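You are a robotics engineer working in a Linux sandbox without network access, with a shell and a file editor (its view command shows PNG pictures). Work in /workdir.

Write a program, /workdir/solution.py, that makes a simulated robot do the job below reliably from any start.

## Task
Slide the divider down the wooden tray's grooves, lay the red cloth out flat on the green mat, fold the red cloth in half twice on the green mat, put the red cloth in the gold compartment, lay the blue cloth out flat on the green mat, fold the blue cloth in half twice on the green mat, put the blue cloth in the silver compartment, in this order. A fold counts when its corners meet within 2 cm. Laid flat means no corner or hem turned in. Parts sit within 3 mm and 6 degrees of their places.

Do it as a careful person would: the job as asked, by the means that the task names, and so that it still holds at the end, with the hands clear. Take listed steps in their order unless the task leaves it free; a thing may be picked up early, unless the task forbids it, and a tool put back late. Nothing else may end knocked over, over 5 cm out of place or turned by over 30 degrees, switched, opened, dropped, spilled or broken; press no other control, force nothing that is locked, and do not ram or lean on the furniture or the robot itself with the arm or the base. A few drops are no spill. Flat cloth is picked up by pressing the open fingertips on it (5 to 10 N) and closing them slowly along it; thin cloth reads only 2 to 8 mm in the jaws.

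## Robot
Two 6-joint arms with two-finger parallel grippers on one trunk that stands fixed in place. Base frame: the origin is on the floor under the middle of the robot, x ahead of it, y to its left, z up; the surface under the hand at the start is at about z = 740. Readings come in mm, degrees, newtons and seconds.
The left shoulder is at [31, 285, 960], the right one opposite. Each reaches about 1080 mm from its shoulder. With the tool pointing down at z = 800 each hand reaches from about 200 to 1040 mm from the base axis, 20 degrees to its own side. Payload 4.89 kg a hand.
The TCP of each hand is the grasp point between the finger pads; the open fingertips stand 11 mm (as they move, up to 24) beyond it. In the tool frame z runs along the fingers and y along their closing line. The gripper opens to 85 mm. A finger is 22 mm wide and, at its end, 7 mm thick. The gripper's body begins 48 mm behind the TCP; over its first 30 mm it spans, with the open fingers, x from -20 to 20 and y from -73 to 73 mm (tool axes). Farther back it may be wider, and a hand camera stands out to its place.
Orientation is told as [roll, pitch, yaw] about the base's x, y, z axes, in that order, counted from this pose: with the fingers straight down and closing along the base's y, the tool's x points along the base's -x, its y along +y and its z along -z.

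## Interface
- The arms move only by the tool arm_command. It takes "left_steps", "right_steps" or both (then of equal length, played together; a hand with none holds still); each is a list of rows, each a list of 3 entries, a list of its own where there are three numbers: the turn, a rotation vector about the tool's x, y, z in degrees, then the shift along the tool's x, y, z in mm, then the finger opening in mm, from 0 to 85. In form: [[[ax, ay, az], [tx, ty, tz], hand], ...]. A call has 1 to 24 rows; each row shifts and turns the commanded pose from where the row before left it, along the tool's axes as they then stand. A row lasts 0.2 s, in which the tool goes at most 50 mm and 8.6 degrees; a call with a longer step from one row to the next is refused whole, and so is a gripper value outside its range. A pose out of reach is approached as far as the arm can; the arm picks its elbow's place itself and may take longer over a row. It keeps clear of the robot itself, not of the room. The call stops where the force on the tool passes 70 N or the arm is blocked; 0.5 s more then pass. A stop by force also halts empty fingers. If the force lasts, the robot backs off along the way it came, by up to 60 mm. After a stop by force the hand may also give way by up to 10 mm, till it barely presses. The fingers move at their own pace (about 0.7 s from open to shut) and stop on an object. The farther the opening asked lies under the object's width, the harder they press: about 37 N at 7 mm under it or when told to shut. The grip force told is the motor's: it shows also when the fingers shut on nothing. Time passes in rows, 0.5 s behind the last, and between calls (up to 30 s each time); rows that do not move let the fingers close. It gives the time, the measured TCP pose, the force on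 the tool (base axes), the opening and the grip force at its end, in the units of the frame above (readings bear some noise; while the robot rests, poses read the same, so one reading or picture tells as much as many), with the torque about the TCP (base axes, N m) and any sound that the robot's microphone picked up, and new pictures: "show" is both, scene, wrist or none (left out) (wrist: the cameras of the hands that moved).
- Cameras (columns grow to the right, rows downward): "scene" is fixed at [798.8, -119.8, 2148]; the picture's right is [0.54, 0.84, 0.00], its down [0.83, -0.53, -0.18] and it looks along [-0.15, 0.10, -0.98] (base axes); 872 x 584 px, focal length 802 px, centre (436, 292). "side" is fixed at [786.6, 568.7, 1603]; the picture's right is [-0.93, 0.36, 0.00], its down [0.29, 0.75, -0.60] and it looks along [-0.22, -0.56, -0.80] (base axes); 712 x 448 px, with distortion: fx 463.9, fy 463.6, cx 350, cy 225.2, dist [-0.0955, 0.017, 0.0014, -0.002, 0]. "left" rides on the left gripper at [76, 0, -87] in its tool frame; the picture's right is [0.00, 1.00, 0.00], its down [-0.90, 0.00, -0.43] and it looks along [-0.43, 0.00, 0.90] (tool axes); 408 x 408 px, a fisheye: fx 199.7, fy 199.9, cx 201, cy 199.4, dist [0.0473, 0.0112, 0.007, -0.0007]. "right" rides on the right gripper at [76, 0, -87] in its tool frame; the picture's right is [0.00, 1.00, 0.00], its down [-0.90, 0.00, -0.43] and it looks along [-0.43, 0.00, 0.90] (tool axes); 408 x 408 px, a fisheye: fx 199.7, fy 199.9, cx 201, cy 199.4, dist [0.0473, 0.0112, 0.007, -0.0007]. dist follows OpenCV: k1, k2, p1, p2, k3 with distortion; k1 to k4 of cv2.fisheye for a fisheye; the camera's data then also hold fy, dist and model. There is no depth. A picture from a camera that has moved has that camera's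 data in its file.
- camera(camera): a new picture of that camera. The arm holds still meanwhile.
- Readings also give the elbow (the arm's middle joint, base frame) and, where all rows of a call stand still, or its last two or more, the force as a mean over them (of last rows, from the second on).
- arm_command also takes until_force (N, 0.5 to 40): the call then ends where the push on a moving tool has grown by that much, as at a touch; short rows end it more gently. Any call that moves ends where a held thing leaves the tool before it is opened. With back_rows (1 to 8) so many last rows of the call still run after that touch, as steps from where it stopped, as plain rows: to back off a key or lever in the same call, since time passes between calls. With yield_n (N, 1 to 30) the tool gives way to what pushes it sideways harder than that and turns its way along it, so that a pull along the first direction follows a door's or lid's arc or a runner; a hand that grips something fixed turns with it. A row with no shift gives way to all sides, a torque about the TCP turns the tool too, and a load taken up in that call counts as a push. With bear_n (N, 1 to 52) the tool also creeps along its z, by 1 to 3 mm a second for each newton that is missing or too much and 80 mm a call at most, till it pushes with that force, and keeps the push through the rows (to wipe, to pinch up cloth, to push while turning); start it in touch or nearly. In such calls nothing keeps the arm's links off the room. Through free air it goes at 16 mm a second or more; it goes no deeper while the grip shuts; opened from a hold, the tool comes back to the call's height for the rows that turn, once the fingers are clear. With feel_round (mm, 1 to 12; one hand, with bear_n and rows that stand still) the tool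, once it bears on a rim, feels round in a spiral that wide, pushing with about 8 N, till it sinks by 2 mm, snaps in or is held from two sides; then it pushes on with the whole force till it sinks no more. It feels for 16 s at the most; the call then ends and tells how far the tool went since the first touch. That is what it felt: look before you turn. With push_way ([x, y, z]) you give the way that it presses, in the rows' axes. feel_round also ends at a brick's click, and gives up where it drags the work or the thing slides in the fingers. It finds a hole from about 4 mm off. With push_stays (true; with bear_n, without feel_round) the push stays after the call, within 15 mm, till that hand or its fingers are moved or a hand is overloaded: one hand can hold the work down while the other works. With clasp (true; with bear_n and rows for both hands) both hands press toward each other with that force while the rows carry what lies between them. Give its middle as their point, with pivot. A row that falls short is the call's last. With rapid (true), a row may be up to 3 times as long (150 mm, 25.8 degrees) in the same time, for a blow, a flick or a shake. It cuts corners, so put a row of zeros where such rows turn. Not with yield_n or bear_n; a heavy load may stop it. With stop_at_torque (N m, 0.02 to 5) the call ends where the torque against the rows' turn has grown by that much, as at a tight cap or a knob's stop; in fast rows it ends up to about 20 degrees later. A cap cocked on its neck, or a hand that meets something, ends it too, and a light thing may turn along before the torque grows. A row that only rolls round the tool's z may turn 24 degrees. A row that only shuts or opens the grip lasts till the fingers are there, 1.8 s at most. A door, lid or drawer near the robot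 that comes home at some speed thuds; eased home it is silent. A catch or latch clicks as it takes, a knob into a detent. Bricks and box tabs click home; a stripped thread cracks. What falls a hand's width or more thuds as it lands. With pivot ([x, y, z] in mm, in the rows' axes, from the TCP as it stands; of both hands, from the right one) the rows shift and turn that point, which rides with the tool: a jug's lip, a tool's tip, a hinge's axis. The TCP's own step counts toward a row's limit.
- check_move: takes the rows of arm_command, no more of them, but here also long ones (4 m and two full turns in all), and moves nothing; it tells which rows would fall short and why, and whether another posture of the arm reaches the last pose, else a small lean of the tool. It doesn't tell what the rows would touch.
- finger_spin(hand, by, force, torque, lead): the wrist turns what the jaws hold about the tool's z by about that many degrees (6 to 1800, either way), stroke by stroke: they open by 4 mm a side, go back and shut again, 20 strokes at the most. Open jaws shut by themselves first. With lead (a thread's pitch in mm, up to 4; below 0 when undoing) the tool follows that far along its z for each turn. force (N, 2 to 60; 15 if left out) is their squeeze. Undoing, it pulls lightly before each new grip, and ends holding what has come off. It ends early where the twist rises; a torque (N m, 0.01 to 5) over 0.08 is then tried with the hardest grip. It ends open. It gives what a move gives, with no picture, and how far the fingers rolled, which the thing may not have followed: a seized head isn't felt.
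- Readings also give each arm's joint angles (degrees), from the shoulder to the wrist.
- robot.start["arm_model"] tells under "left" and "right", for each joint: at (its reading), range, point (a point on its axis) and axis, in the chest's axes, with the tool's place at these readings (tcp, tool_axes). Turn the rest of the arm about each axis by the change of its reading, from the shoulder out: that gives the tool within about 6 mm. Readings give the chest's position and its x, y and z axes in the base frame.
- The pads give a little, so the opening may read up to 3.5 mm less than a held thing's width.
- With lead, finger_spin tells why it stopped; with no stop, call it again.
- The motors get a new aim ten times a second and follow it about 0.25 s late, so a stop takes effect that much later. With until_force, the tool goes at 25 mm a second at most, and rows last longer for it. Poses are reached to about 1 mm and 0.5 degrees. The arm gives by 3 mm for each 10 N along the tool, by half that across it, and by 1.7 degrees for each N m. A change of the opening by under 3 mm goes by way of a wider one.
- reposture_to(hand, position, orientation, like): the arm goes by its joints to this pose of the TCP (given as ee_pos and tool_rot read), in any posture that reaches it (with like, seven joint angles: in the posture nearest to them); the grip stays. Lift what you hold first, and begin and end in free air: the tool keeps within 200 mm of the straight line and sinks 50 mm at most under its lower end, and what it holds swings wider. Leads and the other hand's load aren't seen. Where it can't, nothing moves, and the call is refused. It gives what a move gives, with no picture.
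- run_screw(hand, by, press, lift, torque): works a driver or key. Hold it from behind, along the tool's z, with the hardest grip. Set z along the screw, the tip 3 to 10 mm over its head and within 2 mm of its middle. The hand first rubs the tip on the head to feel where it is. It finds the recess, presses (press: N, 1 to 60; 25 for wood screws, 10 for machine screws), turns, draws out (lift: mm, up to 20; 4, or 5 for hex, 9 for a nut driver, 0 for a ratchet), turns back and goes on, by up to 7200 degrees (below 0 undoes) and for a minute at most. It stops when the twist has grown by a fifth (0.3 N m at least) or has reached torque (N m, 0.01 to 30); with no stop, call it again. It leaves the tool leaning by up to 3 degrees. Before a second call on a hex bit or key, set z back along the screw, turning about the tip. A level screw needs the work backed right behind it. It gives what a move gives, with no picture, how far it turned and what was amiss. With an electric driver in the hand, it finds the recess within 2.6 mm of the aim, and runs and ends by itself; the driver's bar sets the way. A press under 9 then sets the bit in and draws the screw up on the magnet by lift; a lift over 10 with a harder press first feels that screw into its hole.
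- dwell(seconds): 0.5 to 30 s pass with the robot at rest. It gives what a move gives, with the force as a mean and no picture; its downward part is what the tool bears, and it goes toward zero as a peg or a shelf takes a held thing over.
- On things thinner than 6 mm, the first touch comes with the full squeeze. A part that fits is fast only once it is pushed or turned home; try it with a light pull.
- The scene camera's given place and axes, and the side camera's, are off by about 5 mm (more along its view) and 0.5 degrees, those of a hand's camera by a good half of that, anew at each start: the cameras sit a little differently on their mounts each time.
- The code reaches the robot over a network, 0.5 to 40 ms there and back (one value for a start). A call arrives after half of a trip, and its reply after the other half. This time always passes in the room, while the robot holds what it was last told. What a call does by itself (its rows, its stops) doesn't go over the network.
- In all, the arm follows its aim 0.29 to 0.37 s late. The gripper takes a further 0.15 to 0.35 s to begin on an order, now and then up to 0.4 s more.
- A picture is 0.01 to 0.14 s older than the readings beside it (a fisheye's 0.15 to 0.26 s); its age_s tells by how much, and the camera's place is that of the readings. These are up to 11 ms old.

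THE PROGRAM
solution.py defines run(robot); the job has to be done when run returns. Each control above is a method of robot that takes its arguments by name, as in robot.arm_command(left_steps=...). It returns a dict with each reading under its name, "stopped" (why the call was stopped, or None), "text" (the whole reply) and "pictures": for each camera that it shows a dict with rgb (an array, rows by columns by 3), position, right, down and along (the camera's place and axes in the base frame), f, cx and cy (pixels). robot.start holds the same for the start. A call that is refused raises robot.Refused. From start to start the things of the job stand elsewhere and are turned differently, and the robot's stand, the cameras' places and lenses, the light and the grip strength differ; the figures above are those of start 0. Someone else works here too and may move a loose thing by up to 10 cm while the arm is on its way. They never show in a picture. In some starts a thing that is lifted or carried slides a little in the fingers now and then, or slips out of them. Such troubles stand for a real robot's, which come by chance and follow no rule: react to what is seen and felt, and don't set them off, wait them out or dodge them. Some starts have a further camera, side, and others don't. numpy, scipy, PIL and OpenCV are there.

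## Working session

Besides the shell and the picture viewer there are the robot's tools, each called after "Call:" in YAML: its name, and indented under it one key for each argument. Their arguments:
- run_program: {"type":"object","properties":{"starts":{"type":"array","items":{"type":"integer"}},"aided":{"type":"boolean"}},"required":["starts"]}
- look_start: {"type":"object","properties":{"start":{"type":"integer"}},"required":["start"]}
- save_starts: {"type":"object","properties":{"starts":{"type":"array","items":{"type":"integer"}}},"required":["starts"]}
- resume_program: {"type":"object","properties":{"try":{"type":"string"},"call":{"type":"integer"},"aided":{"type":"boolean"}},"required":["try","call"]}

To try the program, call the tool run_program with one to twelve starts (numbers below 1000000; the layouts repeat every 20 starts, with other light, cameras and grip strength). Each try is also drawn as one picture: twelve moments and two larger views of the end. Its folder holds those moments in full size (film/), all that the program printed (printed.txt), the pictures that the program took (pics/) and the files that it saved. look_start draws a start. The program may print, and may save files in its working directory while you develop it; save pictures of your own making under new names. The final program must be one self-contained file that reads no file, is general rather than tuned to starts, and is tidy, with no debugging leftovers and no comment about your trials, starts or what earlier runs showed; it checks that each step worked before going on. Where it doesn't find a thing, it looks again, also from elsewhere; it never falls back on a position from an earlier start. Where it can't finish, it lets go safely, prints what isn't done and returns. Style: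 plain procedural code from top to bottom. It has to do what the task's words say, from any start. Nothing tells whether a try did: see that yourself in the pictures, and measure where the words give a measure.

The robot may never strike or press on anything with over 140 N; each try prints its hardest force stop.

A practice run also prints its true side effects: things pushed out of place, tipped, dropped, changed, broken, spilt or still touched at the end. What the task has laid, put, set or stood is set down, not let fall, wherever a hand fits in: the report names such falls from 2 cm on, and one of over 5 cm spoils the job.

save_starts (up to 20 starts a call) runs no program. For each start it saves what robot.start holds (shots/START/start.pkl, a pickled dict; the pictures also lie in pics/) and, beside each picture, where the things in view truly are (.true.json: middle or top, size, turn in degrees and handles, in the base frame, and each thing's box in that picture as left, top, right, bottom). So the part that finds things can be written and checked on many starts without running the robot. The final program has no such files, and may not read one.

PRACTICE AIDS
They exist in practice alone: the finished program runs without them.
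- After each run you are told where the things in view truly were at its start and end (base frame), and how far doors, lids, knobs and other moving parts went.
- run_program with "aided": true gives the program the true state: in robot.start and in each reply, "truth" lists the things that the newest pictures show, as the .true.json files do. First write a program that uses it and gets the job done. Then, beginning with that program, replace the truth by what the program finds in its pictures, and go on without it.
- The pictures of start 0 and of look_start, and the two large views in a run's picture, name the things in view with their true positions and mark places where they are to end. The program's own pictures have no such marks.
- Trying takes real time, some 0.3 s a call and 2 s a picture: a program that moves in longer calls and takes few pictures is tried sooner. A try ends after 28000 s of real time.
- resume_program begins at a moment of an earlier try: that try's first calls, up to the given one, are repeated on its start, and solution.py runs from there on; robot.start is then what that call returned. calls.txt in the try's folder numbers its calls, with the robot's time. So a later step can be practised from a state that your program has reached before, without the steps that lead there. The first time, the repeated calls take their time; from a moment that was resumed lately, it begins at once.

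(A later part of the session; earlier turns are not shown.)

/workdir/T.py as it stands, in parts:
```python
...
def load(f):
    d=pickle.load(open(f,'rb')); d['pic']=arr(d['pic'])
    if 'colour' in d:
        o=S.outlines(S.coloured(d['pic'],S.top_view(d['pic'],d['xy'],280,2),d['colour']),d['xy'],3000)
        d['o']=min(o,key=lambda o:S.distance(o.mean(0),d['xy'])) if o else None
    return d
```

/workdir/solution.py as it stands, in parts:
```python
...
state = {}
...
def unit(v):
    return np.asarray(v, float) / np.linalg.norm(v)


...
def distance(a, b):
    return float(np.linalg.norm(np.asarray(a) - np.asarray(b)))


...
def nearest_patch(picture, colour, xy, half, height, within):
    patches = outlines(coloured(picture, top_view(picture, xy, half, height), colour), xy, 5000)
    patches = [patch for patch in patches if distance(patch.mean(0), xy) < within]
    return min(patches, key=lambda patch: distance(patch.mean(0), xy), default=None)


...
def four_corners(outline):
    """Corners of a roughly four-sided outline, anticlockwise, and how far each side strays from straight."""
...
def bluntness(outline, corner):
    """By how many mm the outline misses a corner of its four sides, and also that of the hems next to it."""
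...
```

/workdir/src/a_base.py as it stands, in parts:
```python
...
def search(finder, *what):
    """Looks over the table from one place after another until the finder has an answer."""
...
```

View /workdir/pics/a.png

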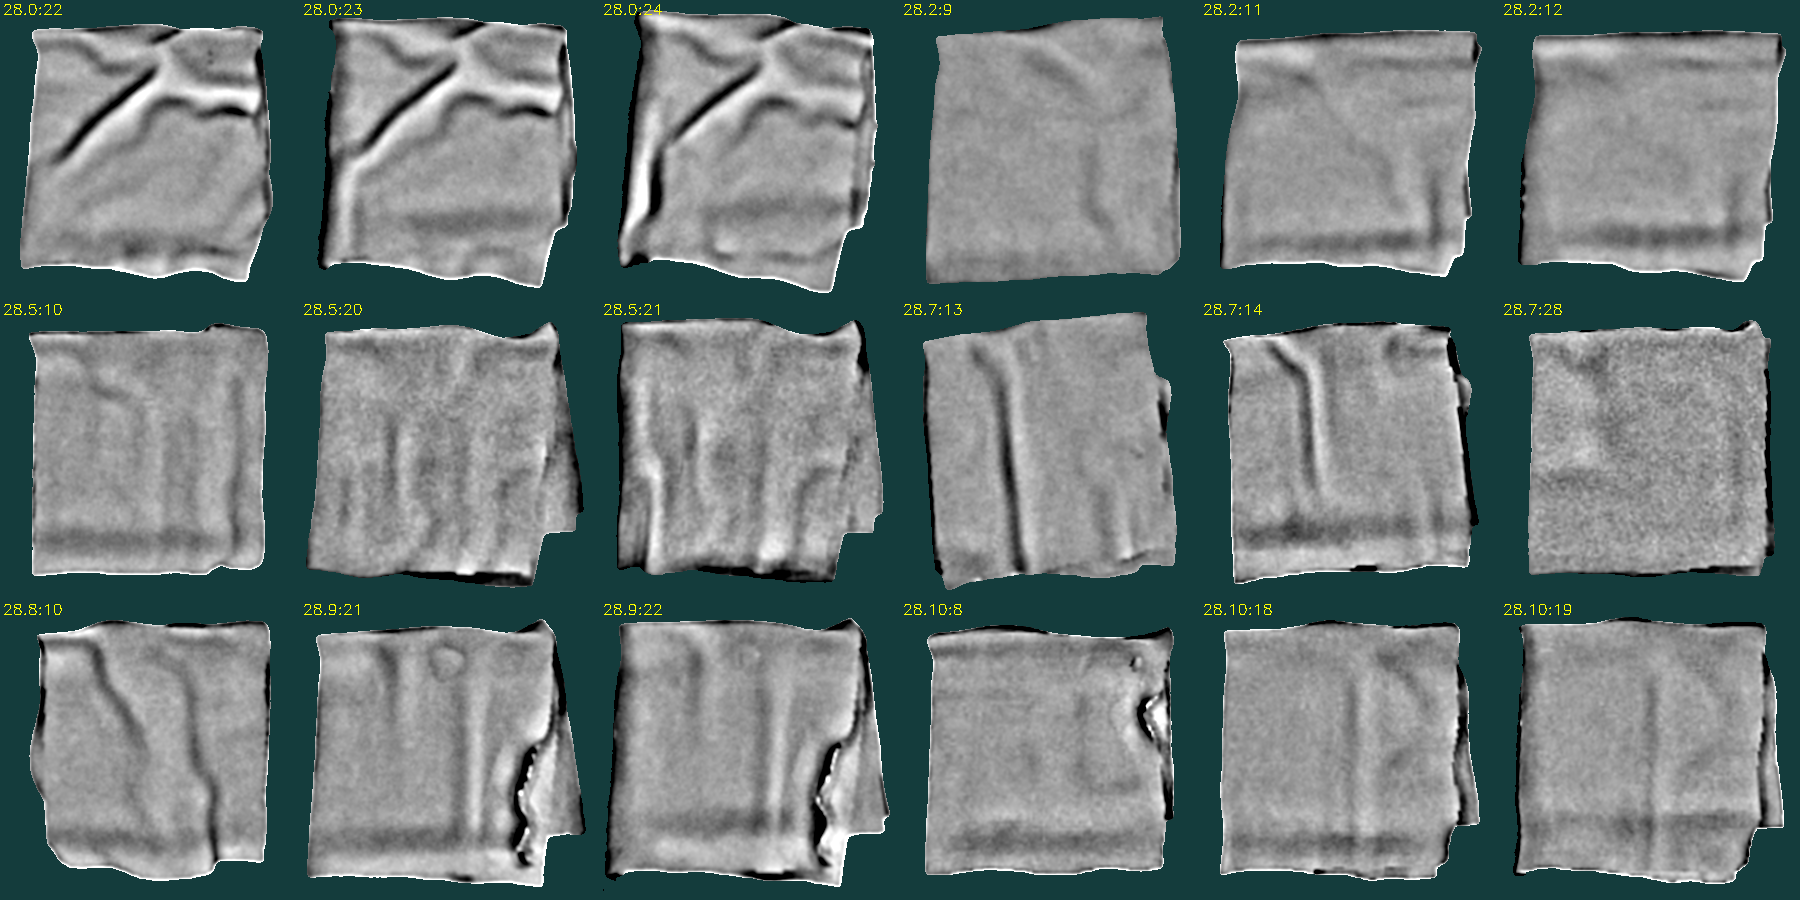

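```bash
cd /workdir; python3 tr.py 235 8 028_start3:4-33 028_start4:8-33
```

```text
(no output)
```

View /workdir/pics/a.png

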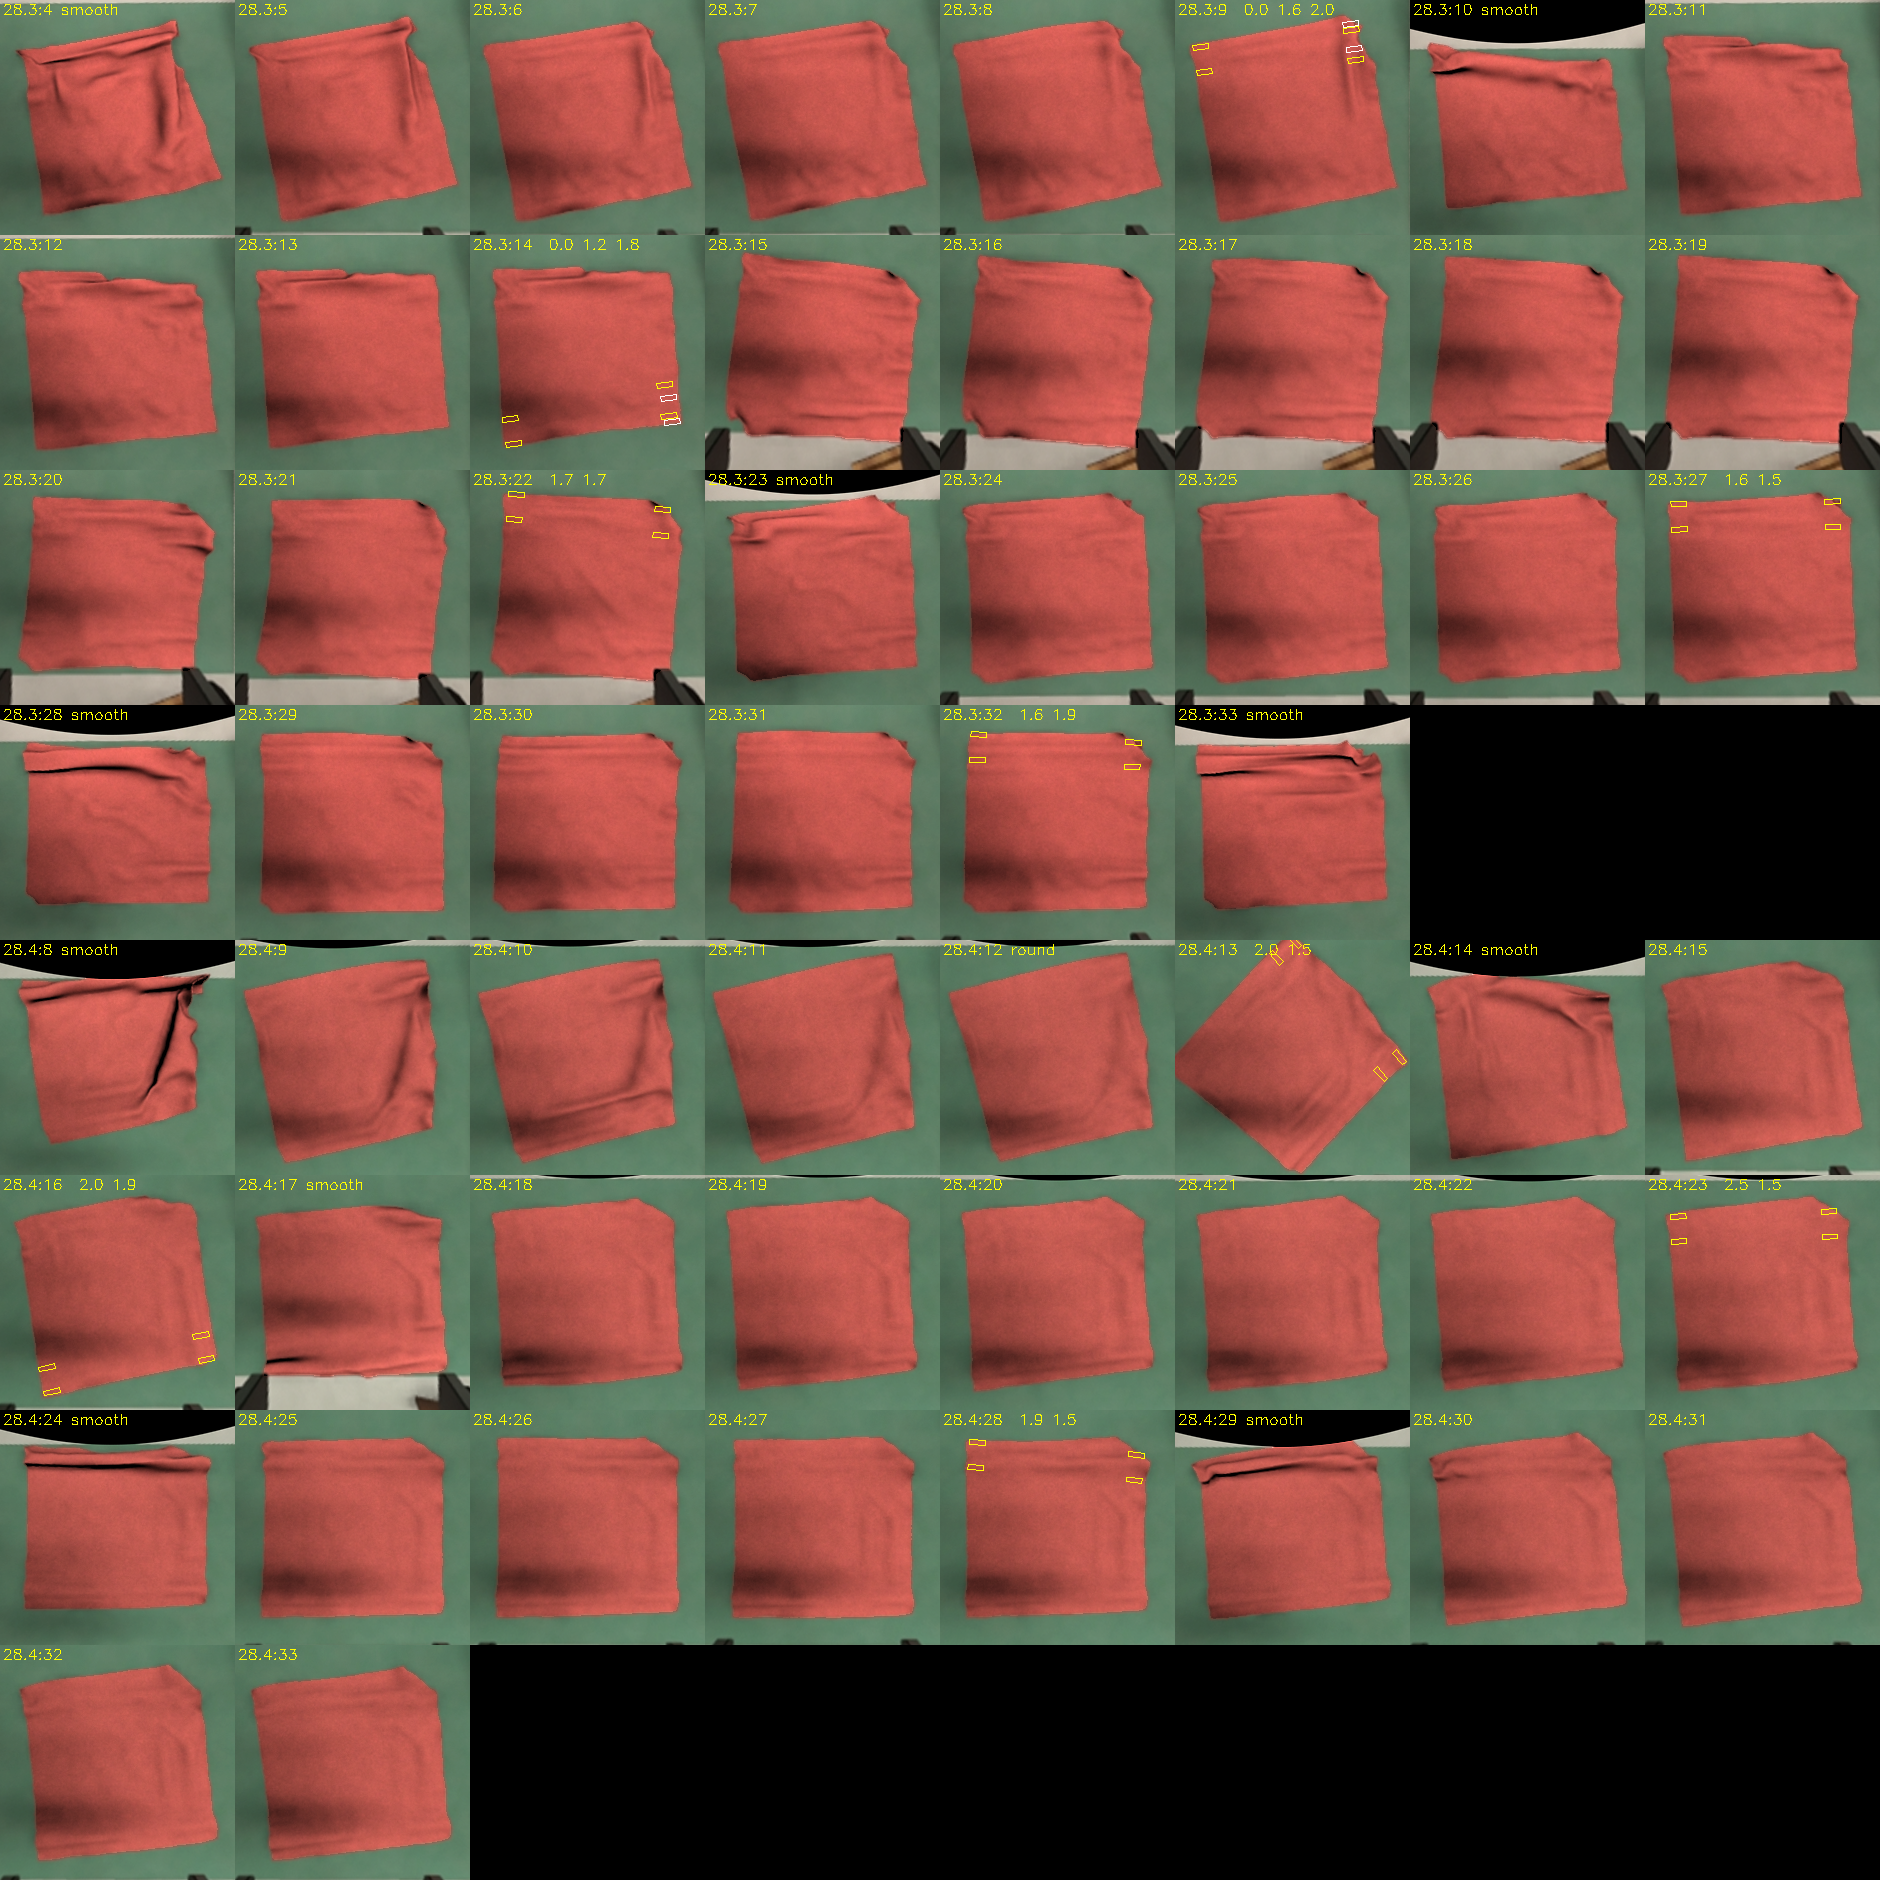

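```bash
cd /workdir; python3 - <<'EOF'
import re,glob
seen=set()
for f in sorted(glob.glob('src/b_cloth_0*.py')):
    s=open(f).read()
    for name in re.findall(r'^def (unroll|flick|flip\w*|unturn\w*|turn_\w+|open_flap\w*)\(',s,re.M):
        t=re.search(r'^def %s\(.*?(?=^def )'%name,s,re.S|re.M).group(0).strip()
        if t not in seen: print('#####',f); print(t)
        seen.add(t)
EOF
grep -l FLICK src/*.py; grep -l FLIP src/*.py; cat op.py
```

```text
##### src/b_cloth_020.py
def unroll(spot, inward, depth, under):
    """Strokes out a corner or a piece of hem that is caught under the cloth, or on top of it."""
    log('UNROLL', spot, inward, depth, under)  #dbg
    force = variant('force_u', 5, 8)
    if under:
        stroke(spot + inward * 6, inward, min(depth + 25, 65), 0, force)
    else:
        stroke(spot + inward * min(depth, 20), -inward, min(depth + 25, 65), 0, force)
##### src/b_cloth_021.py
def open_flap(outline, corner):
    """Undoes a corner that is creased in: lifts it, brushes it back over the mat and irons it outward."""
    k = np.argmin(np.linalg.norm(outline - corner, axis=1))
    spot, inward = outline[k], across(fit_line(outline[np.arange(k - 8, k + 9) % len(outline)])[1])
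    hand, flap = hand_for(spot), min(distance(spot, corner), 30)
    how = variant('repair', 'edge', 'deep')
    depth, opening = (2, 30) if how == 'edge' else (flap + 8, 26)
    log('FLICK', spot, inward, flap)  #dbg
    axes = down(wrap(angle_of(inward) + 90, 180, -30 * SIDE[hand]))
    move({other(hand): [parked(other(hand))]})
    if pinch({hand: (spot + inward * (depth + opening / 2), axes)}, opening, pinned=inward):
        xy, leaning = tip_of(hand), tilted(across(inward), 42) @ axes
        save(snap(hand), 'flap')  #dbg
        move({hand: [tip_pose(xy + inward * 10, 50, axes)]}, step=20, rest=1)
        save(snap(hand), 'flap')  #dbg
        move({hand: [tip_pose(xy - inward * 30, 30, leaning)]}, step=20, rest=1)
        save(snap(hand), 'flap')  #dbg
        move({hand: [tip_pose(xy - inward * 20, 8, leaning), tip_pose(xy + inward * 5, 6, leaning)]}, step=8, rest=1)
        save(snap(hand), 'flap')  #dbg
        move({hand: [tip_pose(xy + inward * 10, 5, axes)]}, step=8)
    iron_out([hand], opening + depth + flap, -inward, 14)
src/b_cloth_021.py
src/b_cloth_015.py
src/b_cloth_015pre.py
import sys,glob,re
# op.py glob : sequence of operations in lay_flat with flaw/coverage
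for d in sorted(glob.glob('runs/'+sys.argv[1]),key=lambda d:int(d.split('start')[1].split('_')[0])):
    out=''
    for l in open(d+'/log.txt'):
        w=l.split()
        if len(w)<2: continue
        if w[1]=='LOOK': n=w[2]; out+=(' |%s@%.0f|'%(w[3],float(w[0])) if w[3] in('once','stowed') else '')
        if w[1]=='FLAW': out+=' %s:'%n+('f%.0f'%float(w[2]) if float(w[2])<99 else 'c%.0f'%(100*float(w[3])))
        if w[1]=='HEM' and w[2]!='None': out+='L'
        if w[1]=='SHAKE': out+='S'
        if w[1]=='STRETCH': out+='t%.0f'%float(w[2])
        if w[1]=='VARIANT' and w[2] in('depth','repair'): out+={'depth':'S','repair':'R'}[w[2]]+w[3][:2]
        if w[1]=='SMOOTH': out+='m'
        if w[1]=='BRUSH': out+='B%.0f'%float(l.split(']')[2].split()[0])
        if w[1]=='UNTUCK': out+='U%.0f'%float(w[-1])
        if w[1]=='ROUND': out+='o'
        if 'Error' in l and 'budget' not in l: out+=' '+l
    print(d[5:],out)
```

```bash
cd /workdir; cat > fp.py <<'EOF'
import sys,glob,pickle,cv2,numpy as np,re,os,collections
exec(open('solution.py').read().split('def get_ready')[0])
state['z']=741
def log(*a): pass
stats=collections.defaultdict(list)
for g in sys.argv[1:]:
 for d in sorted(glob.glob('runs/'+g),key=lambda d:int(d.split('start')[1])):
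    txt=open(d+'/log.txt').read(); parts=re.split(r'(?=^ *[\d.]+ LOOK )',txt,flags=re.M)[1:]
    seq=[]
    for p in parts:
        n,tag=re.search(r'LOOK (\d+) (\w+)',p).groups(); f=re.search(r'FLAW ([\d.]+) ([\d.]+)',p)
        ops=[]
        if m:=re.search(r'BRUSH \w+ (\[.*?\])',p): ops.append(('B',np.array(eval(m[1]))))
        if m:=re.search(r'HEM (\[\[.*)',p): h=np.array(eval(m[1])); ops.append(('o' if 'ROUND' in p else 'L',h))
        elif 'ROUND' in p: ops.append(('o',0))
        if 'SHAKE' in p or not tag.startswith('it'): ops.append(('X',0))
        if 'STRETCH' in p: ops.append(('t',0))
        if 'SMOOTH' in p: ops.append(('m',0))
        b=None
        if f and float(f[2])>0.88 and 'SMOOTH' not in p and os.path.exists('%s/v%02d.pkl'%(d,int(n))):
            v=pickle.load(open('%s/v%02d.pkl'%(d,int(n)),'rb')); o=nearest_patch(v['pic'],v['colour'],v['xy'],280,2,120)
            c=four_corners(o)[0]; b=[(q,bluntness(o,q),o.mean(0)) for q in c]
        seq.append((int(n),b,ops))
    for i,(n,b,ops) in enumerate(seq):
        if b is None: continue
        j=next((j for j in range(i+1,len(seq)) if seq[j][1] is not None),None)
        if j is None: continue
        ops=sum((s[2] for s in seq[i:j]),[]); names=''.join(o[0] for o in ops)
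        if 'X' in names or 'o' in names or names.count('L')>1 or not names: continue
        for q,size,mid in b:
            after=max(seq[j][1],key=lambda e:unit(e[0]-e[2])@unit(q-mid))[1]
            key=names[0]
            if key=='B' and distance(ops[0][1],q)>50: key='b-other'
            if key=='L': key='Lnear' if (q-mid)@ops[0][1][2]<0 else 'Lfar'
            cls='none' if size<=6.6 else 'small' if size<12 else 'big'
            stats[cls,key].append((after<=6.6,'%s.%s:%d'%(d[6:8],d.split('start')[1],n),size,after))
for k in sorted(stats):
    v=stats[k]; print(k,'%d/%d clear after'%(sum(x[0] for x in v),len(v)), *(['%s(%.0f>%.0f)'%x[1:] for x in v] if k[0]!='none' and k[1][0] in 'L' else []))
EOF
python3 fp.py '02[3-8]_*'
```

```text
('big', 'B') 3/23 clear after
('big', 'Lfar') 4/7 clear after 28.2:19(18>29) 28.3:22(14>1) 25.3:11(17>2) 23.6:27(15>1) 23.10:25(21>3) 26.12:17(16>16) 27.25:38(18>18)
('big', 'Lnear') 1/7 clear after 28.2:19(12>6) 28.3:22(18>16) 28.3:27(13>14) 28.4:23(18>18) 28.4:28(16>23) 28.6:19(22>19) 28.6:23(19>15)
('big', 'b-other') 0/2 clear after
('big', 't') 1/58 clear after
('none', 'B') 23/24 clear after
('none', 'Lfar') 98/108 clear after
('none', 'Lnear') 112/122 clear after
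('none', 'b-other') 254/257 clear after
('none', 't') 898/926 clear after
('small', 'B') 15/40 clear after
('small', 'Lfar') 12/23 clear after 23.0:22(8>8) 23.0:26(8>3) 23.0:28(7>7) 23.1:18(8>8) 23.1:24(7>5) 23.1:24(7>4) 23.1:27(10>6) 23.1:31(8>7) 28.3:22(10>11) 28.3:27(11>10) 23.5:16(8>3) 23.5:30(9>3) 23.7:18(8>4) 23.7:20(7>6) 23.9:27(8>1) 23.10:25(8>8) 23.10:29(10>9) 23.10:29(7>3) 24.14:16(8>10) 24.15:20(8>10) 24.16:14(8>9) 24.16:21(9>3) 27.28:31(8>9)
('small', 'Lnear') 5/9 clear after 23.0:30(7>2) 28.1:17(7>3) 28.1:23(8>6) 23.5:26(8>3) 23.6:27(9>0) 23.10:31(9>10) 27.28:23(9>11) 27.28:35(8>10) 27.31:23(10>10)
('small', 'b-other') 3/22 clear after
('small', 't') 28/128 clear after
```

```bash
cd /workdir; ls; ls src; cp src/b_cloth.py src/b_cloth_028.py; wc -l src/a_base.py src/c_tray.py src/b_cloth.py src/z_run.py src/dbg.py; cat build.sh; cat src/dbg.py; cat src/e13.py src/z_run.py
```

```text
T.py
__pycache__
big.py
br.py
build.sh
ce.py
cr.py
cu.py
dev
dims.py
ed.py
f2.py
f3.py
fa.py
fl.py
fo.py
fp.py
gg.py
gp.py
gs.py
hd.py
hv.py
hz.py
ld.py
li.py
ls.py
lv.py
lw.py
mo.py
mock.py
mont.py
ms.py
nc.py
no.py
op.py
pc.py
pics
pk.py
pl.py
pp.py
pr.py
pv.py
pz.py
qd.py
qe.py
qm.py
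qv.py
qz.py
reach.py
runs
seg.py
shots
sl.py
solution.py
sq.py
sr.py
src
st.py
start0
summ.py
sw.py
tb.py
tg.py
tr.py
vm.py
a_base.py
a_base_019.py
b_cloth.py
b_cloth_012.py
b_cloth_013.py
b_cloth_014.py
b_cloth_015.py
b_cloth_015pre.py
b_cloth_016.py
b_cloth_019.py
b_cloth_020.py
b_cloth_021.py
b_cloth_023.py
b_cloth_024.py
b_cloth_025.py
b_cloth_026.py
b_cloth_027.py
c_tray.py
c_tray_015.py
c_tray_019.py
dbg.py
e10.py
e13.py
e15.py
e17.py
e9.py
e_t.py
z_run.py
  361 src/a_base.py
  389 src/c_tray.py
  794 src/b_cloth.py
   29 src/z_run.py
   45 src/dbg.py
 1618 total
#!/bin/bash
cd /workdir/src && cat a_base.py dbg.py "$@" > ../solution.py && python3 -m py_compile ../solution.py && echo built
IDS = {(530.2, 182.0): 0, (530.0, 182.6): 1, (558.9, 203.3): 2, (680.9, 247.4): 3, (683.3, 234.6): 4, (526.0, 194.1): 5, (579.3, 181.5): 6, (397.5, 591.0): 7, (559.1, 234.7): 8, (583.7, 130.8): 9, (514.0, 223.3): 10, (542.5, 141.5): 11}  #dbg
def which(robot):  #dbg
    p = robot.start['left_ee_pos']  #dbg
    return IDS[min(IDS, key=lambda k: abs(k[0] - p[0]) + abs(k[1] - p[1]))]  #dbg
def truth(name):  #dbg
    return next((t for t in state['truth'] if t['name'] == name), None)  #dbg
def keep(picture, xy, colour, outline, tag, marks=()):  #dbg
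    n = state['n'] = state.get('n', 0) + 1  #dbg
    t = truth(colour + ' cloth')  #dbg
    pickle.dump(dict(pic=picture, xy=xy, colour=colour, truth=t, tag=tag), open('v%02d.pkl' % n, 'wb'))  #dbg
    im = top_view(picture, xy, 280, 2)[:, :, ::-1].astype(np.uint8).copy()  #dbg
    for q in marks:  #dbg
        cv2.circle(im, tuple(int(v) for v in (q - xy + 280)[::-1]), 6, (0, 255, 255), 1)  #dbg
    cv2.putText(im, '%s %s' % (tag, '%.0f' % (t['top_z'] - 741) if t else ''), (100, 92), 0, 1.0, (0, 255, 255), 2)  #dbg
    cv2.imwrite('v%02d.png' % n, im)  #dbg
    log('LOOK', n, tag, *(['area', area(outline), 'box', np.array(bounding_box(outline)[2:]), 'mid', bounding_box(outline)[0]] if outline is not None else []), *(['top', t['top_z']] if t else []))  #dbg
def film(hands, tag):  #dbg
    for h in hands:  #dbg
        pic = snap(h)  #dbg
        im = cv2.resize(pic['rgb'][140:270, 136:266, ::-1], (200, 200), interpolation=cv2.INTER_CUBIC)  #dbg
        im = (255 * (im / 255.0) ** 0.7).astype(np.uint8)  #dbg
        cv2.putText(im, '%s %s %.1f' % (h[0], tag, opening_of(h)), (2, 12), 0, 0.45, (0, 255, 255), 1)  #dbg
        n = state['c'] = state.get('c', 0) + 1  #dbg
        cv2.imwrite('c%02d_%s_%s.png' % (n, tag, h), im)  #dbg
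def short(x):  #dbg
    if isinstance(x, (tuple, list)): return [short(y) for y in x]  #dbg
    return np.round(x, 3 if np.abs(x).max() <= 1 else 1).tolist() if isinstance(x, (np.ndarray, float, np.floating)) else x  #dbg
def save(picture, tag):  #dbg
    n = state['s'] = state.get('s', 0) + 1  #dbg
    pickle.dump(dict(pic=picture, z=state['z'], truth=state['truth']), open('s%02d_%s.pkl' % (n, tag), 'wb'))  #dbg
def variant(name, *choices):  #dbg
    if 'rng' not in state: state['rng'] = np.random.default_rng(int(abs(sum(state['robot'].start['left_ee_pos']) + sum(state['robot'].start['right_ee_pos'])) * 1000))  #dbg
    c = choices[state['rng'].integers(len(choices))]  #dbg
    log('VARIANT', name, c)  #dbg
    return c  #dbg
def budget():  #dbg
    if state['reply']['clock'] > BUDGET: raise RuntimeError('budget')  #dbg
BUDGET = 600  #dbg
def closeup(xy, direction, lean, height, tag, off=22):  #dbg
    axes = tilted(across(heading(direction)), lean) @ down(direction - 180)  #dbg
    pose = tip_pose(xy + heading(direction) * off, height, axes, 85)  #dbg
    move({'left': [(pose[0] + [0, 0, 25], axes, 85), pose], 'right': [parked('right')] * 2}, rest=2)  #dbg
    n = state['q'] = state.get('q', 0) + 1  #dbg
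    pickle.dump(dict(pic=snap('left'), xy=xy, direction=direction, lean=lean, look=state['n'], z=state['z']), open('q%03d_%s.pkl' % (n, tag), 'wb'))  #dbg
    move({'left': [shifted('left', z=30)]})  #dbg


def get_ready():
    """Finds the mat and the tray, and checks the hand cameras."""
    state['mat'] = search(mat_in)
    if state['mat'] is None:
        return False
    for hand in ('right', 'left'):
        calibrate(hand)
    feel_mat()
    return locate_tray()


def run(robot):
    begin(robot)
    steps = [('finding the mat and the tray', get_ready, ()),
             ('folding the red cloth and putting it in the gold compartment', pack, ('red', -1)),
             ('folding the blue cloth and putting it in the silver compartment', pack, ('blue', 1))]
    try:
        while steps and steps[0][1](*steps[0][2]):
            steps.pop(0)
    except robot.Refused as refusal:
        print('The robot refused a move:', refusal)
    except Exception:  #dbg
        log(traceback.format_exc())  #dbg
    let_go()
    for name, _, _ in steps:
        print('Not done:', name)


def get_ready():
    """Finds the mat and the tray, and checks the hand cameras."""
    state['mat'] = search(mat_in)
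    if state['mat'] is None:
        return False
    for hand in ('right', 'left'):
        calibrate(hand)
    feel_mat()
    return locate_tray()


def run(robot):
    begin(robot)
    steps = [('finding the mat and the tray', get_ready, ()),
             ('sliding the divider down its grooves', fit_divider, ()),
             ('folding the red cloth and putting it in the gold compartment', pack, ('red', -1)),
             ('folding the blue cloth and putting it in the silver compartment', pack, ('blue', 1))]
    try:
        while steps and steps[0][1](*steps[0][2]):
            steps.pop(0)
    except robot.Refused as refusal:
        print('The robot refused a move:', refusal)
    except Exception:  #dbg
        log(traceback.format_exc())  #dbg
    let_go()
    for name, _, _ in steps:
        print('Not done:', name)
```

```bash
cd /workdir; cat src/a_base.py
```

```text
import re

import cv2
import numpy as np
from scipy.ndimage import gaussian_filter, gaussian_filter1d
from scipy.spatial.transform import Rotation
import time, pickle, traceback  #dbg

HANDS = ('left', 'right')
SIDE = {'left': 1, 'right': -1}
FINGERS_DOWN = np.diag([-1.0, 1.0, -1.0])
TIP = 25.0                      # fingertips beyond the TCP, fingers nearly shut
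HALF_FINGER = 11.0
CAMERA_PLACE = np.array([76.0, 0.0, -87.0])
CAMERA_TILT = 25.5
TABLE = 740.0                   # until it has been felt
AHEAD = np.array([650.0, 0.0])

state = {}


def log(*a):  #dbg
    with open('log.txt', 'a') as f:  #dbg
        print('%6.1f' % state['reply']['clock'], *[short(x) for x in a], file=f)  #dbg


# ---------------------------------------------------------------- geometry

def unit(v):
    return np.asarray(v, float) / np.linalg.norm(v)


def across(v):
    return np.array([-v[1], v[0]])


def at(xy, z):
    return np.array([xy[0], xy[1], z], float)


def heading(degrees):
    return np.array([np.cos(np.radians(degrees)), np.sin(np.radians(degrees))])


def angle_of(v):
    return np.degrees(np.arctan2(v[1], v[0]))


def wrap(degrees, period=360.0, middle=0.0):
    return (degrees - middle + period / 2) % period - period / 2 + middle


def distance(a, b):
    return float(np.linalg.norm(np.asarray(a) - np.asarray(b)))


def tilted(axis, degrees):
    """Turn about a level axis."""
    return Rotation.from_rotvec(np.radians(degrees) * at(axis, 0)).as_matrix()


def yawed(degrees):
    return Rotation.from_euler('z', degrees, degrees=True).as_matrix()


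def turned(v, degrees):
    return yawed(degrees)[:2, :2] @ v


def down(yaw):
    """Tool axes with the fingers pointing down."""
    return yawed(yaw) @ FINGERS_DOWN


def fit_line(points):
    """A point, the direction and the largest deviation of the best line."""
    middle = points.mean(0)
    way = np.linalg.svd(points - middle, full_matrices=False)[2][0]
    if way @ (points[-1] - points[0]) < 0:
        way = -way
    return middle, way, np.abs((points - middle) @ across(way)).max()


def crossing(a, b):
    return a[0] + np.linalg.solve(np.c_[a[1], -b[1]], b[0] - a[0])[0] * a[1]


def area(outline):
    x, y = outline.T
    return 0.5 * np.sum(x * np.roll(y, -1) - y * np.roll(x, -1))


def bounding_box(points):
    """Middle, direction of the long sides, length and width."""
    middle, (a, b), turn = cv2.minAreaRect(points.astype(np.float32))
    return np.array(middle), heading(turn if a >= b else turn + 90), max(a, b), min(a, b)


# ---------------------------------------------------------------- moving

def measured(hand):
    reply = state['reply']
    turn = Rotation.from_euler('xyz', reply[hand + '_tool_rot'], degrees=True).as_matrix()
    return np.array(reply[hand + '_ee_pos'], float), turn @ FINGERS_DOWN


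def place_of(hand):
    return state['aim'][hand][0]


def axes_of(hand):
    return state['aim'][hand][1]


def opening_of(hand):
    return state['reply'][hand + '_opening']


def fill_in(hand, way):
    """A waypoint is (place, axes, opening); None keeps the value before it."""
    last = (*state['aim'][hand], state['grip'][hand])
    full = [last]
    for point in way:
        last = tuple(old if new is None else new for old, new in zip(last, point))
        full.append(last)
    return full


def rows_needed(a, b, step):
    turn = np.degrees(Rotation.from_matrix(a[1].T @ b[1]).magnitude())
    return max(1, int(np.ceil(max(distance(a[0], b[0]) / step, turn / 8.4))))


def rows_between(a, b, count):
    axes = a[1]
    turn = Rotation.from_matrix(axes.T @ b[1]).as_rotvec() / count
    shift = (np.asarray(b[0], float) - a[0]) / count
    rows = []
    for _ in range(count):
        rows.append([np.degrees(turn).tolist(), (axes.T @ shift).tolist(), float(b[2])])
        axes = axes @ Rotation.from_rotvec(turn).as_matrix()
    return rows


def move(ways, step=48.0, rest=0, **options):
    """Takes the hands together through their waypoints and returns why it stopped, or None."""
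    full = {h: fill_in(h, list(way) + [(None, None, None)] * rest) for h, way in ways.items()}
    rows, legs = {h: [] for h in ways}, []
    for leg in range(len(next(iter(full.values()))) - 1):
        count = max(rows_needed(way[leg], way[leg + 1], step) for way in full.values())
        legs += [leg] * count
        for h, way in full.items():
            rows[h] += rows_between(way[leg], way[leg + 1], count)
    t0 = time.time()  #dbg
    for first in range(0, len(legs), 24):
        reply = state['reply'] = state['robot'].arm_command(
            **{h + '_steps': r[first:first + 24] for h, r in rows.items()}, **options)
        if reply['stopped'] or 'out of reach' in reply['text']:
            break
    if reply.get('truth'): state['truth'] = reply['truth']  #dbg
    extra = [l for l in reply['text'].splitlines() if not l.startswith(('left_', 'right_', 'chest', 'clock', 'left joints', 'right joints'))]  #dbg
    log('move', len(legs), 'real %.0f' % (time.time() - t0), *['| %s e%s p%s r%s f%s o%s g%s' % (h[0], np.round(measured(h)[0] - full[h][-1][0]).astype(int).tolist(), np.round(reply[h + '_ee_pos'], 1).tolist(), np.round(reply[h + '_tool_rot']).astype(int).tolist(), np.round(reply[h + '_wrist_force']).astype(int).tolist(), reply[h + '_opening'], round(reply[h + '_gripper_force'])) for h in ways], *(['EXTRA'] + extra if extra else []))  #dbg
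    row = re.search(r'stopped in row (\d+)', reply['text'])
    leg = legs[min(first + int(row.group(1)), len(legs)) - 1] if row else legs[-1]
    for h, way in full.items():
        place, axes, state['grip'][h] = way[leg + 1]
        if reply['stopped'] or 'out of reach' in reply['text']:
            place, axes = measured(h)
        state['aim'][h] = (np.asarray(place, float), axes)
    if 'bear_n' in options:
        state['aim'] = {h: (measured(h)[0], axes_of(h)) for h in HANDS}
    if reply['stopped'] and 'left the tool' in reply['text']:
        move({h: way[leg + 1:] for h, way in full.items()}, step, **options)
        return 'slipped'
    return reply['stopped'] or ('out of reach' if 'out of reach' in reply['text'] else None)


def settle(ways, **options):
    """A move through free air, after which the poses are counted from the measured ones."""
    stopped = move(ways, rest=1, **options)
    state['aim'].update({h: measured(h) for h in ways})
    return stopped


def shifted(hand, xy=(0, 0), z=0.0, opening=None):
    return place_of(hand) + at(xy, z), None, opening


def parked(hand):
    return [520.0, 420.0 * SIDE[hand], 1000.0], down(-45 * SIDE[hand]), None


def other(hand):
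    return 'right' if hand == 'left' else 'left'


def let_go():
    """Sets down whatever the hands hold, opens them and takes them clear."""
    holding = [h for h in HANDS if state['grip'][h] == 0 and opening_of(h) > 0.8]
    if holding:
        move({h: [(at(place_of(h), state['z'] + TIP + 15), None, None)] for h in holding}, step=5, until_force=5)
        move({h: [(None, None, 20)] for h in holding}, rest=1)
    move({h: [(at(place_of(h), max(place_of(h)[2], state['z'] + 130)), None, None)] for h in HANDS})
    move({h: [(None, None, 85), (None, None, 85), parked(h)] for h in HANDS})


# ---------------------------------------------------------------- pictures

def project(picture, points):
    d = np.asarray(points, float) - picture['position']
    x, y, z = d @ picture['right'], d @ picture['down'], d @ picture['along']
    if picture.get('model') == 'fisheye':
        r = np.maximum(np.hypot(x, y), 1e-9)
        t = np.arctan2(r, z)
        k = picture['dist']
        scale = t * (1 + k[0] * t**2 + k[1] * t**4 + k[2] * t**6 + k[3] * t**8) / r
    else:
        scale = 1 / z
    u = picture['cx'] + picture['f'] * x * scale
    v = picture['cy'] + picture.get('fy', picture['f']) * y * scale
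    return np.stack([u, v], -1)


def sample(picture, points):
    """The picture's colours at a grid of points in the base frame."""
    uv = project(picture, points).astype(np.float32)
    return cv2.remap(picture['rgb'], uv[..., 0], uv[..., 1], cv2.INTER_CUBIC).astype(np.float32)


def plane_view(picture, middle, way, along, aside, height):
    """A level plane this high over the mat, with rows along way and columns across it."""
    xy = middle + along[:, None, None] * way + aside[None, :, None] * across(way)
    return sample(picture, np.dstack([xy, np.full(xy.shape[:2], state['z'] + height)]))


def top_view(picture, middle, half, height):
    """1 mm a pixel, rows along x and columns along y."""
    steps = np.arange(-half, half + 1.0)
    return plane_view(picture, middle, heading(0), steps, steps, height)


def outlines(mask, middle, least):
    """Outlines of the patches in a top view, anticlockwise in steps of 1 mm."""
    mask = cv2.morphologyEx(mask.astype(np.uint8), cv2.MORPH_OPEN, np.ones((3, 3), np.uint8))
    found = []
    for contour in cv2.findContours(mask, cv2.RETR_EXTERNAL, cv2.CHAIN_APPROX_NONE)[0]:
        if cv2.contourArea(contour) < least:
            continue
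        points = contour[:, 0, ::-1] - len(mask) // 2 + np.asarray(middle, float)
        points = gaussian_filter1d(points if area(points) > 0 else points[::-1], 1.2, axis=0, mode='wrap')
        points = np.vstack([points, points[:1]])
        run = np.r_[0, np.cumsum(np.linalg.norm(np.diff(points, axis=0), axis=1))]
        steps = np.arange(0, run[-1])
        found.append(np.c_[np.interp(steps, run, points[:, 0]), np.interp(steps, run, points[:, 1])])
    return found


def coloured(picture, view, colour):
    """Where a view shows this colour."""
    r, g, b = cv2.split(cv2.GaussianBlur(view, (0, 0), 0.8) * picture['balance'])
    total = r + g + b + 25
    if colour == 'red':
        return (r - np.maximum(g, b) > 0.13 * total) & (g - b < 0.25 * (r - g))
    if colour == 'blue':
        return (b - g > 0.035 * total) & (b - r > 0.11 * total)
    if colour == 'dark wood':
        return (r - b > 0.05 * total) & (g - b > 0.11 * (r - b)) & (g - b < 0.41 * (r - b))
    if colour == 'green':
        return (g - b > 0.015 * total) & (g - r > 0.07 * total)
    return (r - b > np.maximum(0.06 * total, 11)) & (g - b > 0.25 * (r - g)) & (r - g > 0.015 * total)


def tool_frame(picture):
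    sin, cos = np.sin(np.radians(CAMERA_TILT)), np.cos(np.radians(CAMERA_TILT))
    x = -cos * picture['down'] - sin * picture['along']
    z = -sin * picture['down'] + cos * picture['along']
    axes = np.column_stack([x, picture['right'], z])
    return picture['position'] - axes @ CAMERA_PLACE, axes


def white_balance(picture):
    """Gains that turn the pale parts of a wide view grey."""
    pixels = picture['rgb'].reshape(-1, 3).astype(np.float32)
    bright = pixels.max(1)
    pale = pixels[(bright > 80) & (bright < 250) & (bright - pixels.min(1) < 0.22 * bright)]
    white = np.median(pale, 0) if len(pale) > 500 else np.ones(3)
    return (white.mean() / white).astype(np.float32)


def snap(camera):
    reply = state['robot'].camera(camera=camera)
    if reply.get('truth'): state['truth'] = reply['truth']  #dbg
    picture = dict(reply['pictures'][camera])
    for key in ('position', 'right', 'down', 'along'):
        picture[key] = np.array(picture[key], float)
    if camera not in state['balance'] or picture['position'][2] > state['z'] + 260:
        state['balance'][camera] = white_balance(picture)
    picture['balance'] = state['balance'][camera]
    if camera in state['mount']:
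        picture['position'] += tool_frame(picture)[1] @ state['mount'][camera]
    return picture


def view_from(hand, xy, height, yaw=0.0):
    move({hand: [(at(xy, state['z'] + height), down(yaw), 85)], other(hand): [parked(other(hand))]}, rest=2)
    return snap(hand)


def search(finder, *what):
    """Looks over the table from one place after another until the finder has an answer."""
    for hand, y in (('left', 0), ('right', -200), ('left', 250), ('scene', 0)):
        if hand == 'scene':
            move({h: [parked(h)] for h in HANDS})
        picture = snap(hand) if hand == 'scene' else view_from(hand, AHEAD + [45, y], 350)
        found = finder(picture, *what)
        save(picture, 'search_' + finder.__name__)  #dbg
        log('SEARCH', finder.__name__, hand, y, found if found is None or len(found) < 5 else found.mean(0))  #dbg
        if found is not None:
            return found
    return None


def mount_error(picture):
    """How far a hand camera sits off its given place, judged by where it sees the open fingertips."""
    place, axes = tool_frame(picture)
    steps = np.arange(-12, 12.1, 0.2)
    normals, offsets = [], []
    for sign in (1, -1):
        tip = np.array([9.1, sign * 46.0, 9.6])
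        y, z = np.meshgrid(tip[1] + steps, tip[2] + steps)
        grey = sample(picture, place + np.stack([np.full_like(y, tip[0]), y, z], -1) @ axes.T)[..., 1]
        finger, ground = np.percentile(grey[:30], 15), np.median(grey[-10:])
        dark = grey < 0.4 * finger + 0.6 * ground
        wide = np.nonzero(dark.sum(1) > 17)[0]
        if ground < finger + 25 or not len(wide) or not 20 < wide.max() < len(steps) - 12:
            return None
        seen = tip + [0, steps[dark[wide.max() - 8]].mean(), steps[wide.max()]]
        ray = unit(seen - CAMERA_PLACE)
        normals.append(np.eye(3) - np.outer(ray, ray))
        offsets.append(normals[-1] @ (tip - CAMERA_PLACE))
    error = np.linalg.lstsq(np.vstack(normals), np.concatenate(offsets), rcond=None)[0]
    return error if np.linalg.norm(error) < 10 else None


def calibrate(hand):
    """Holds the open fingers over the plain mat to find the hand camera's true place."""
    for yaw in (-45, -90, 0):
        error = mount_error(view_from(hand, state['mat'], 110, yaw * SIDE[hand]))
        log('MOUNT', hand, error)  #dbg
        if error is not None:
            state['mount'][hand] = error
            return


def begin(robot):
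    state.update(robot=robot, reply=robot.start, z=TABLE, mount={}, balance={}, dice=np.random.default_rng(0))
    state['aim'] = {h: measured(h) for h in HANDS}
    state['grip'] = {h: 85.0 for h in HANDS}
    state['truth'] = robot.start.get('truth') or []  #dbg
```

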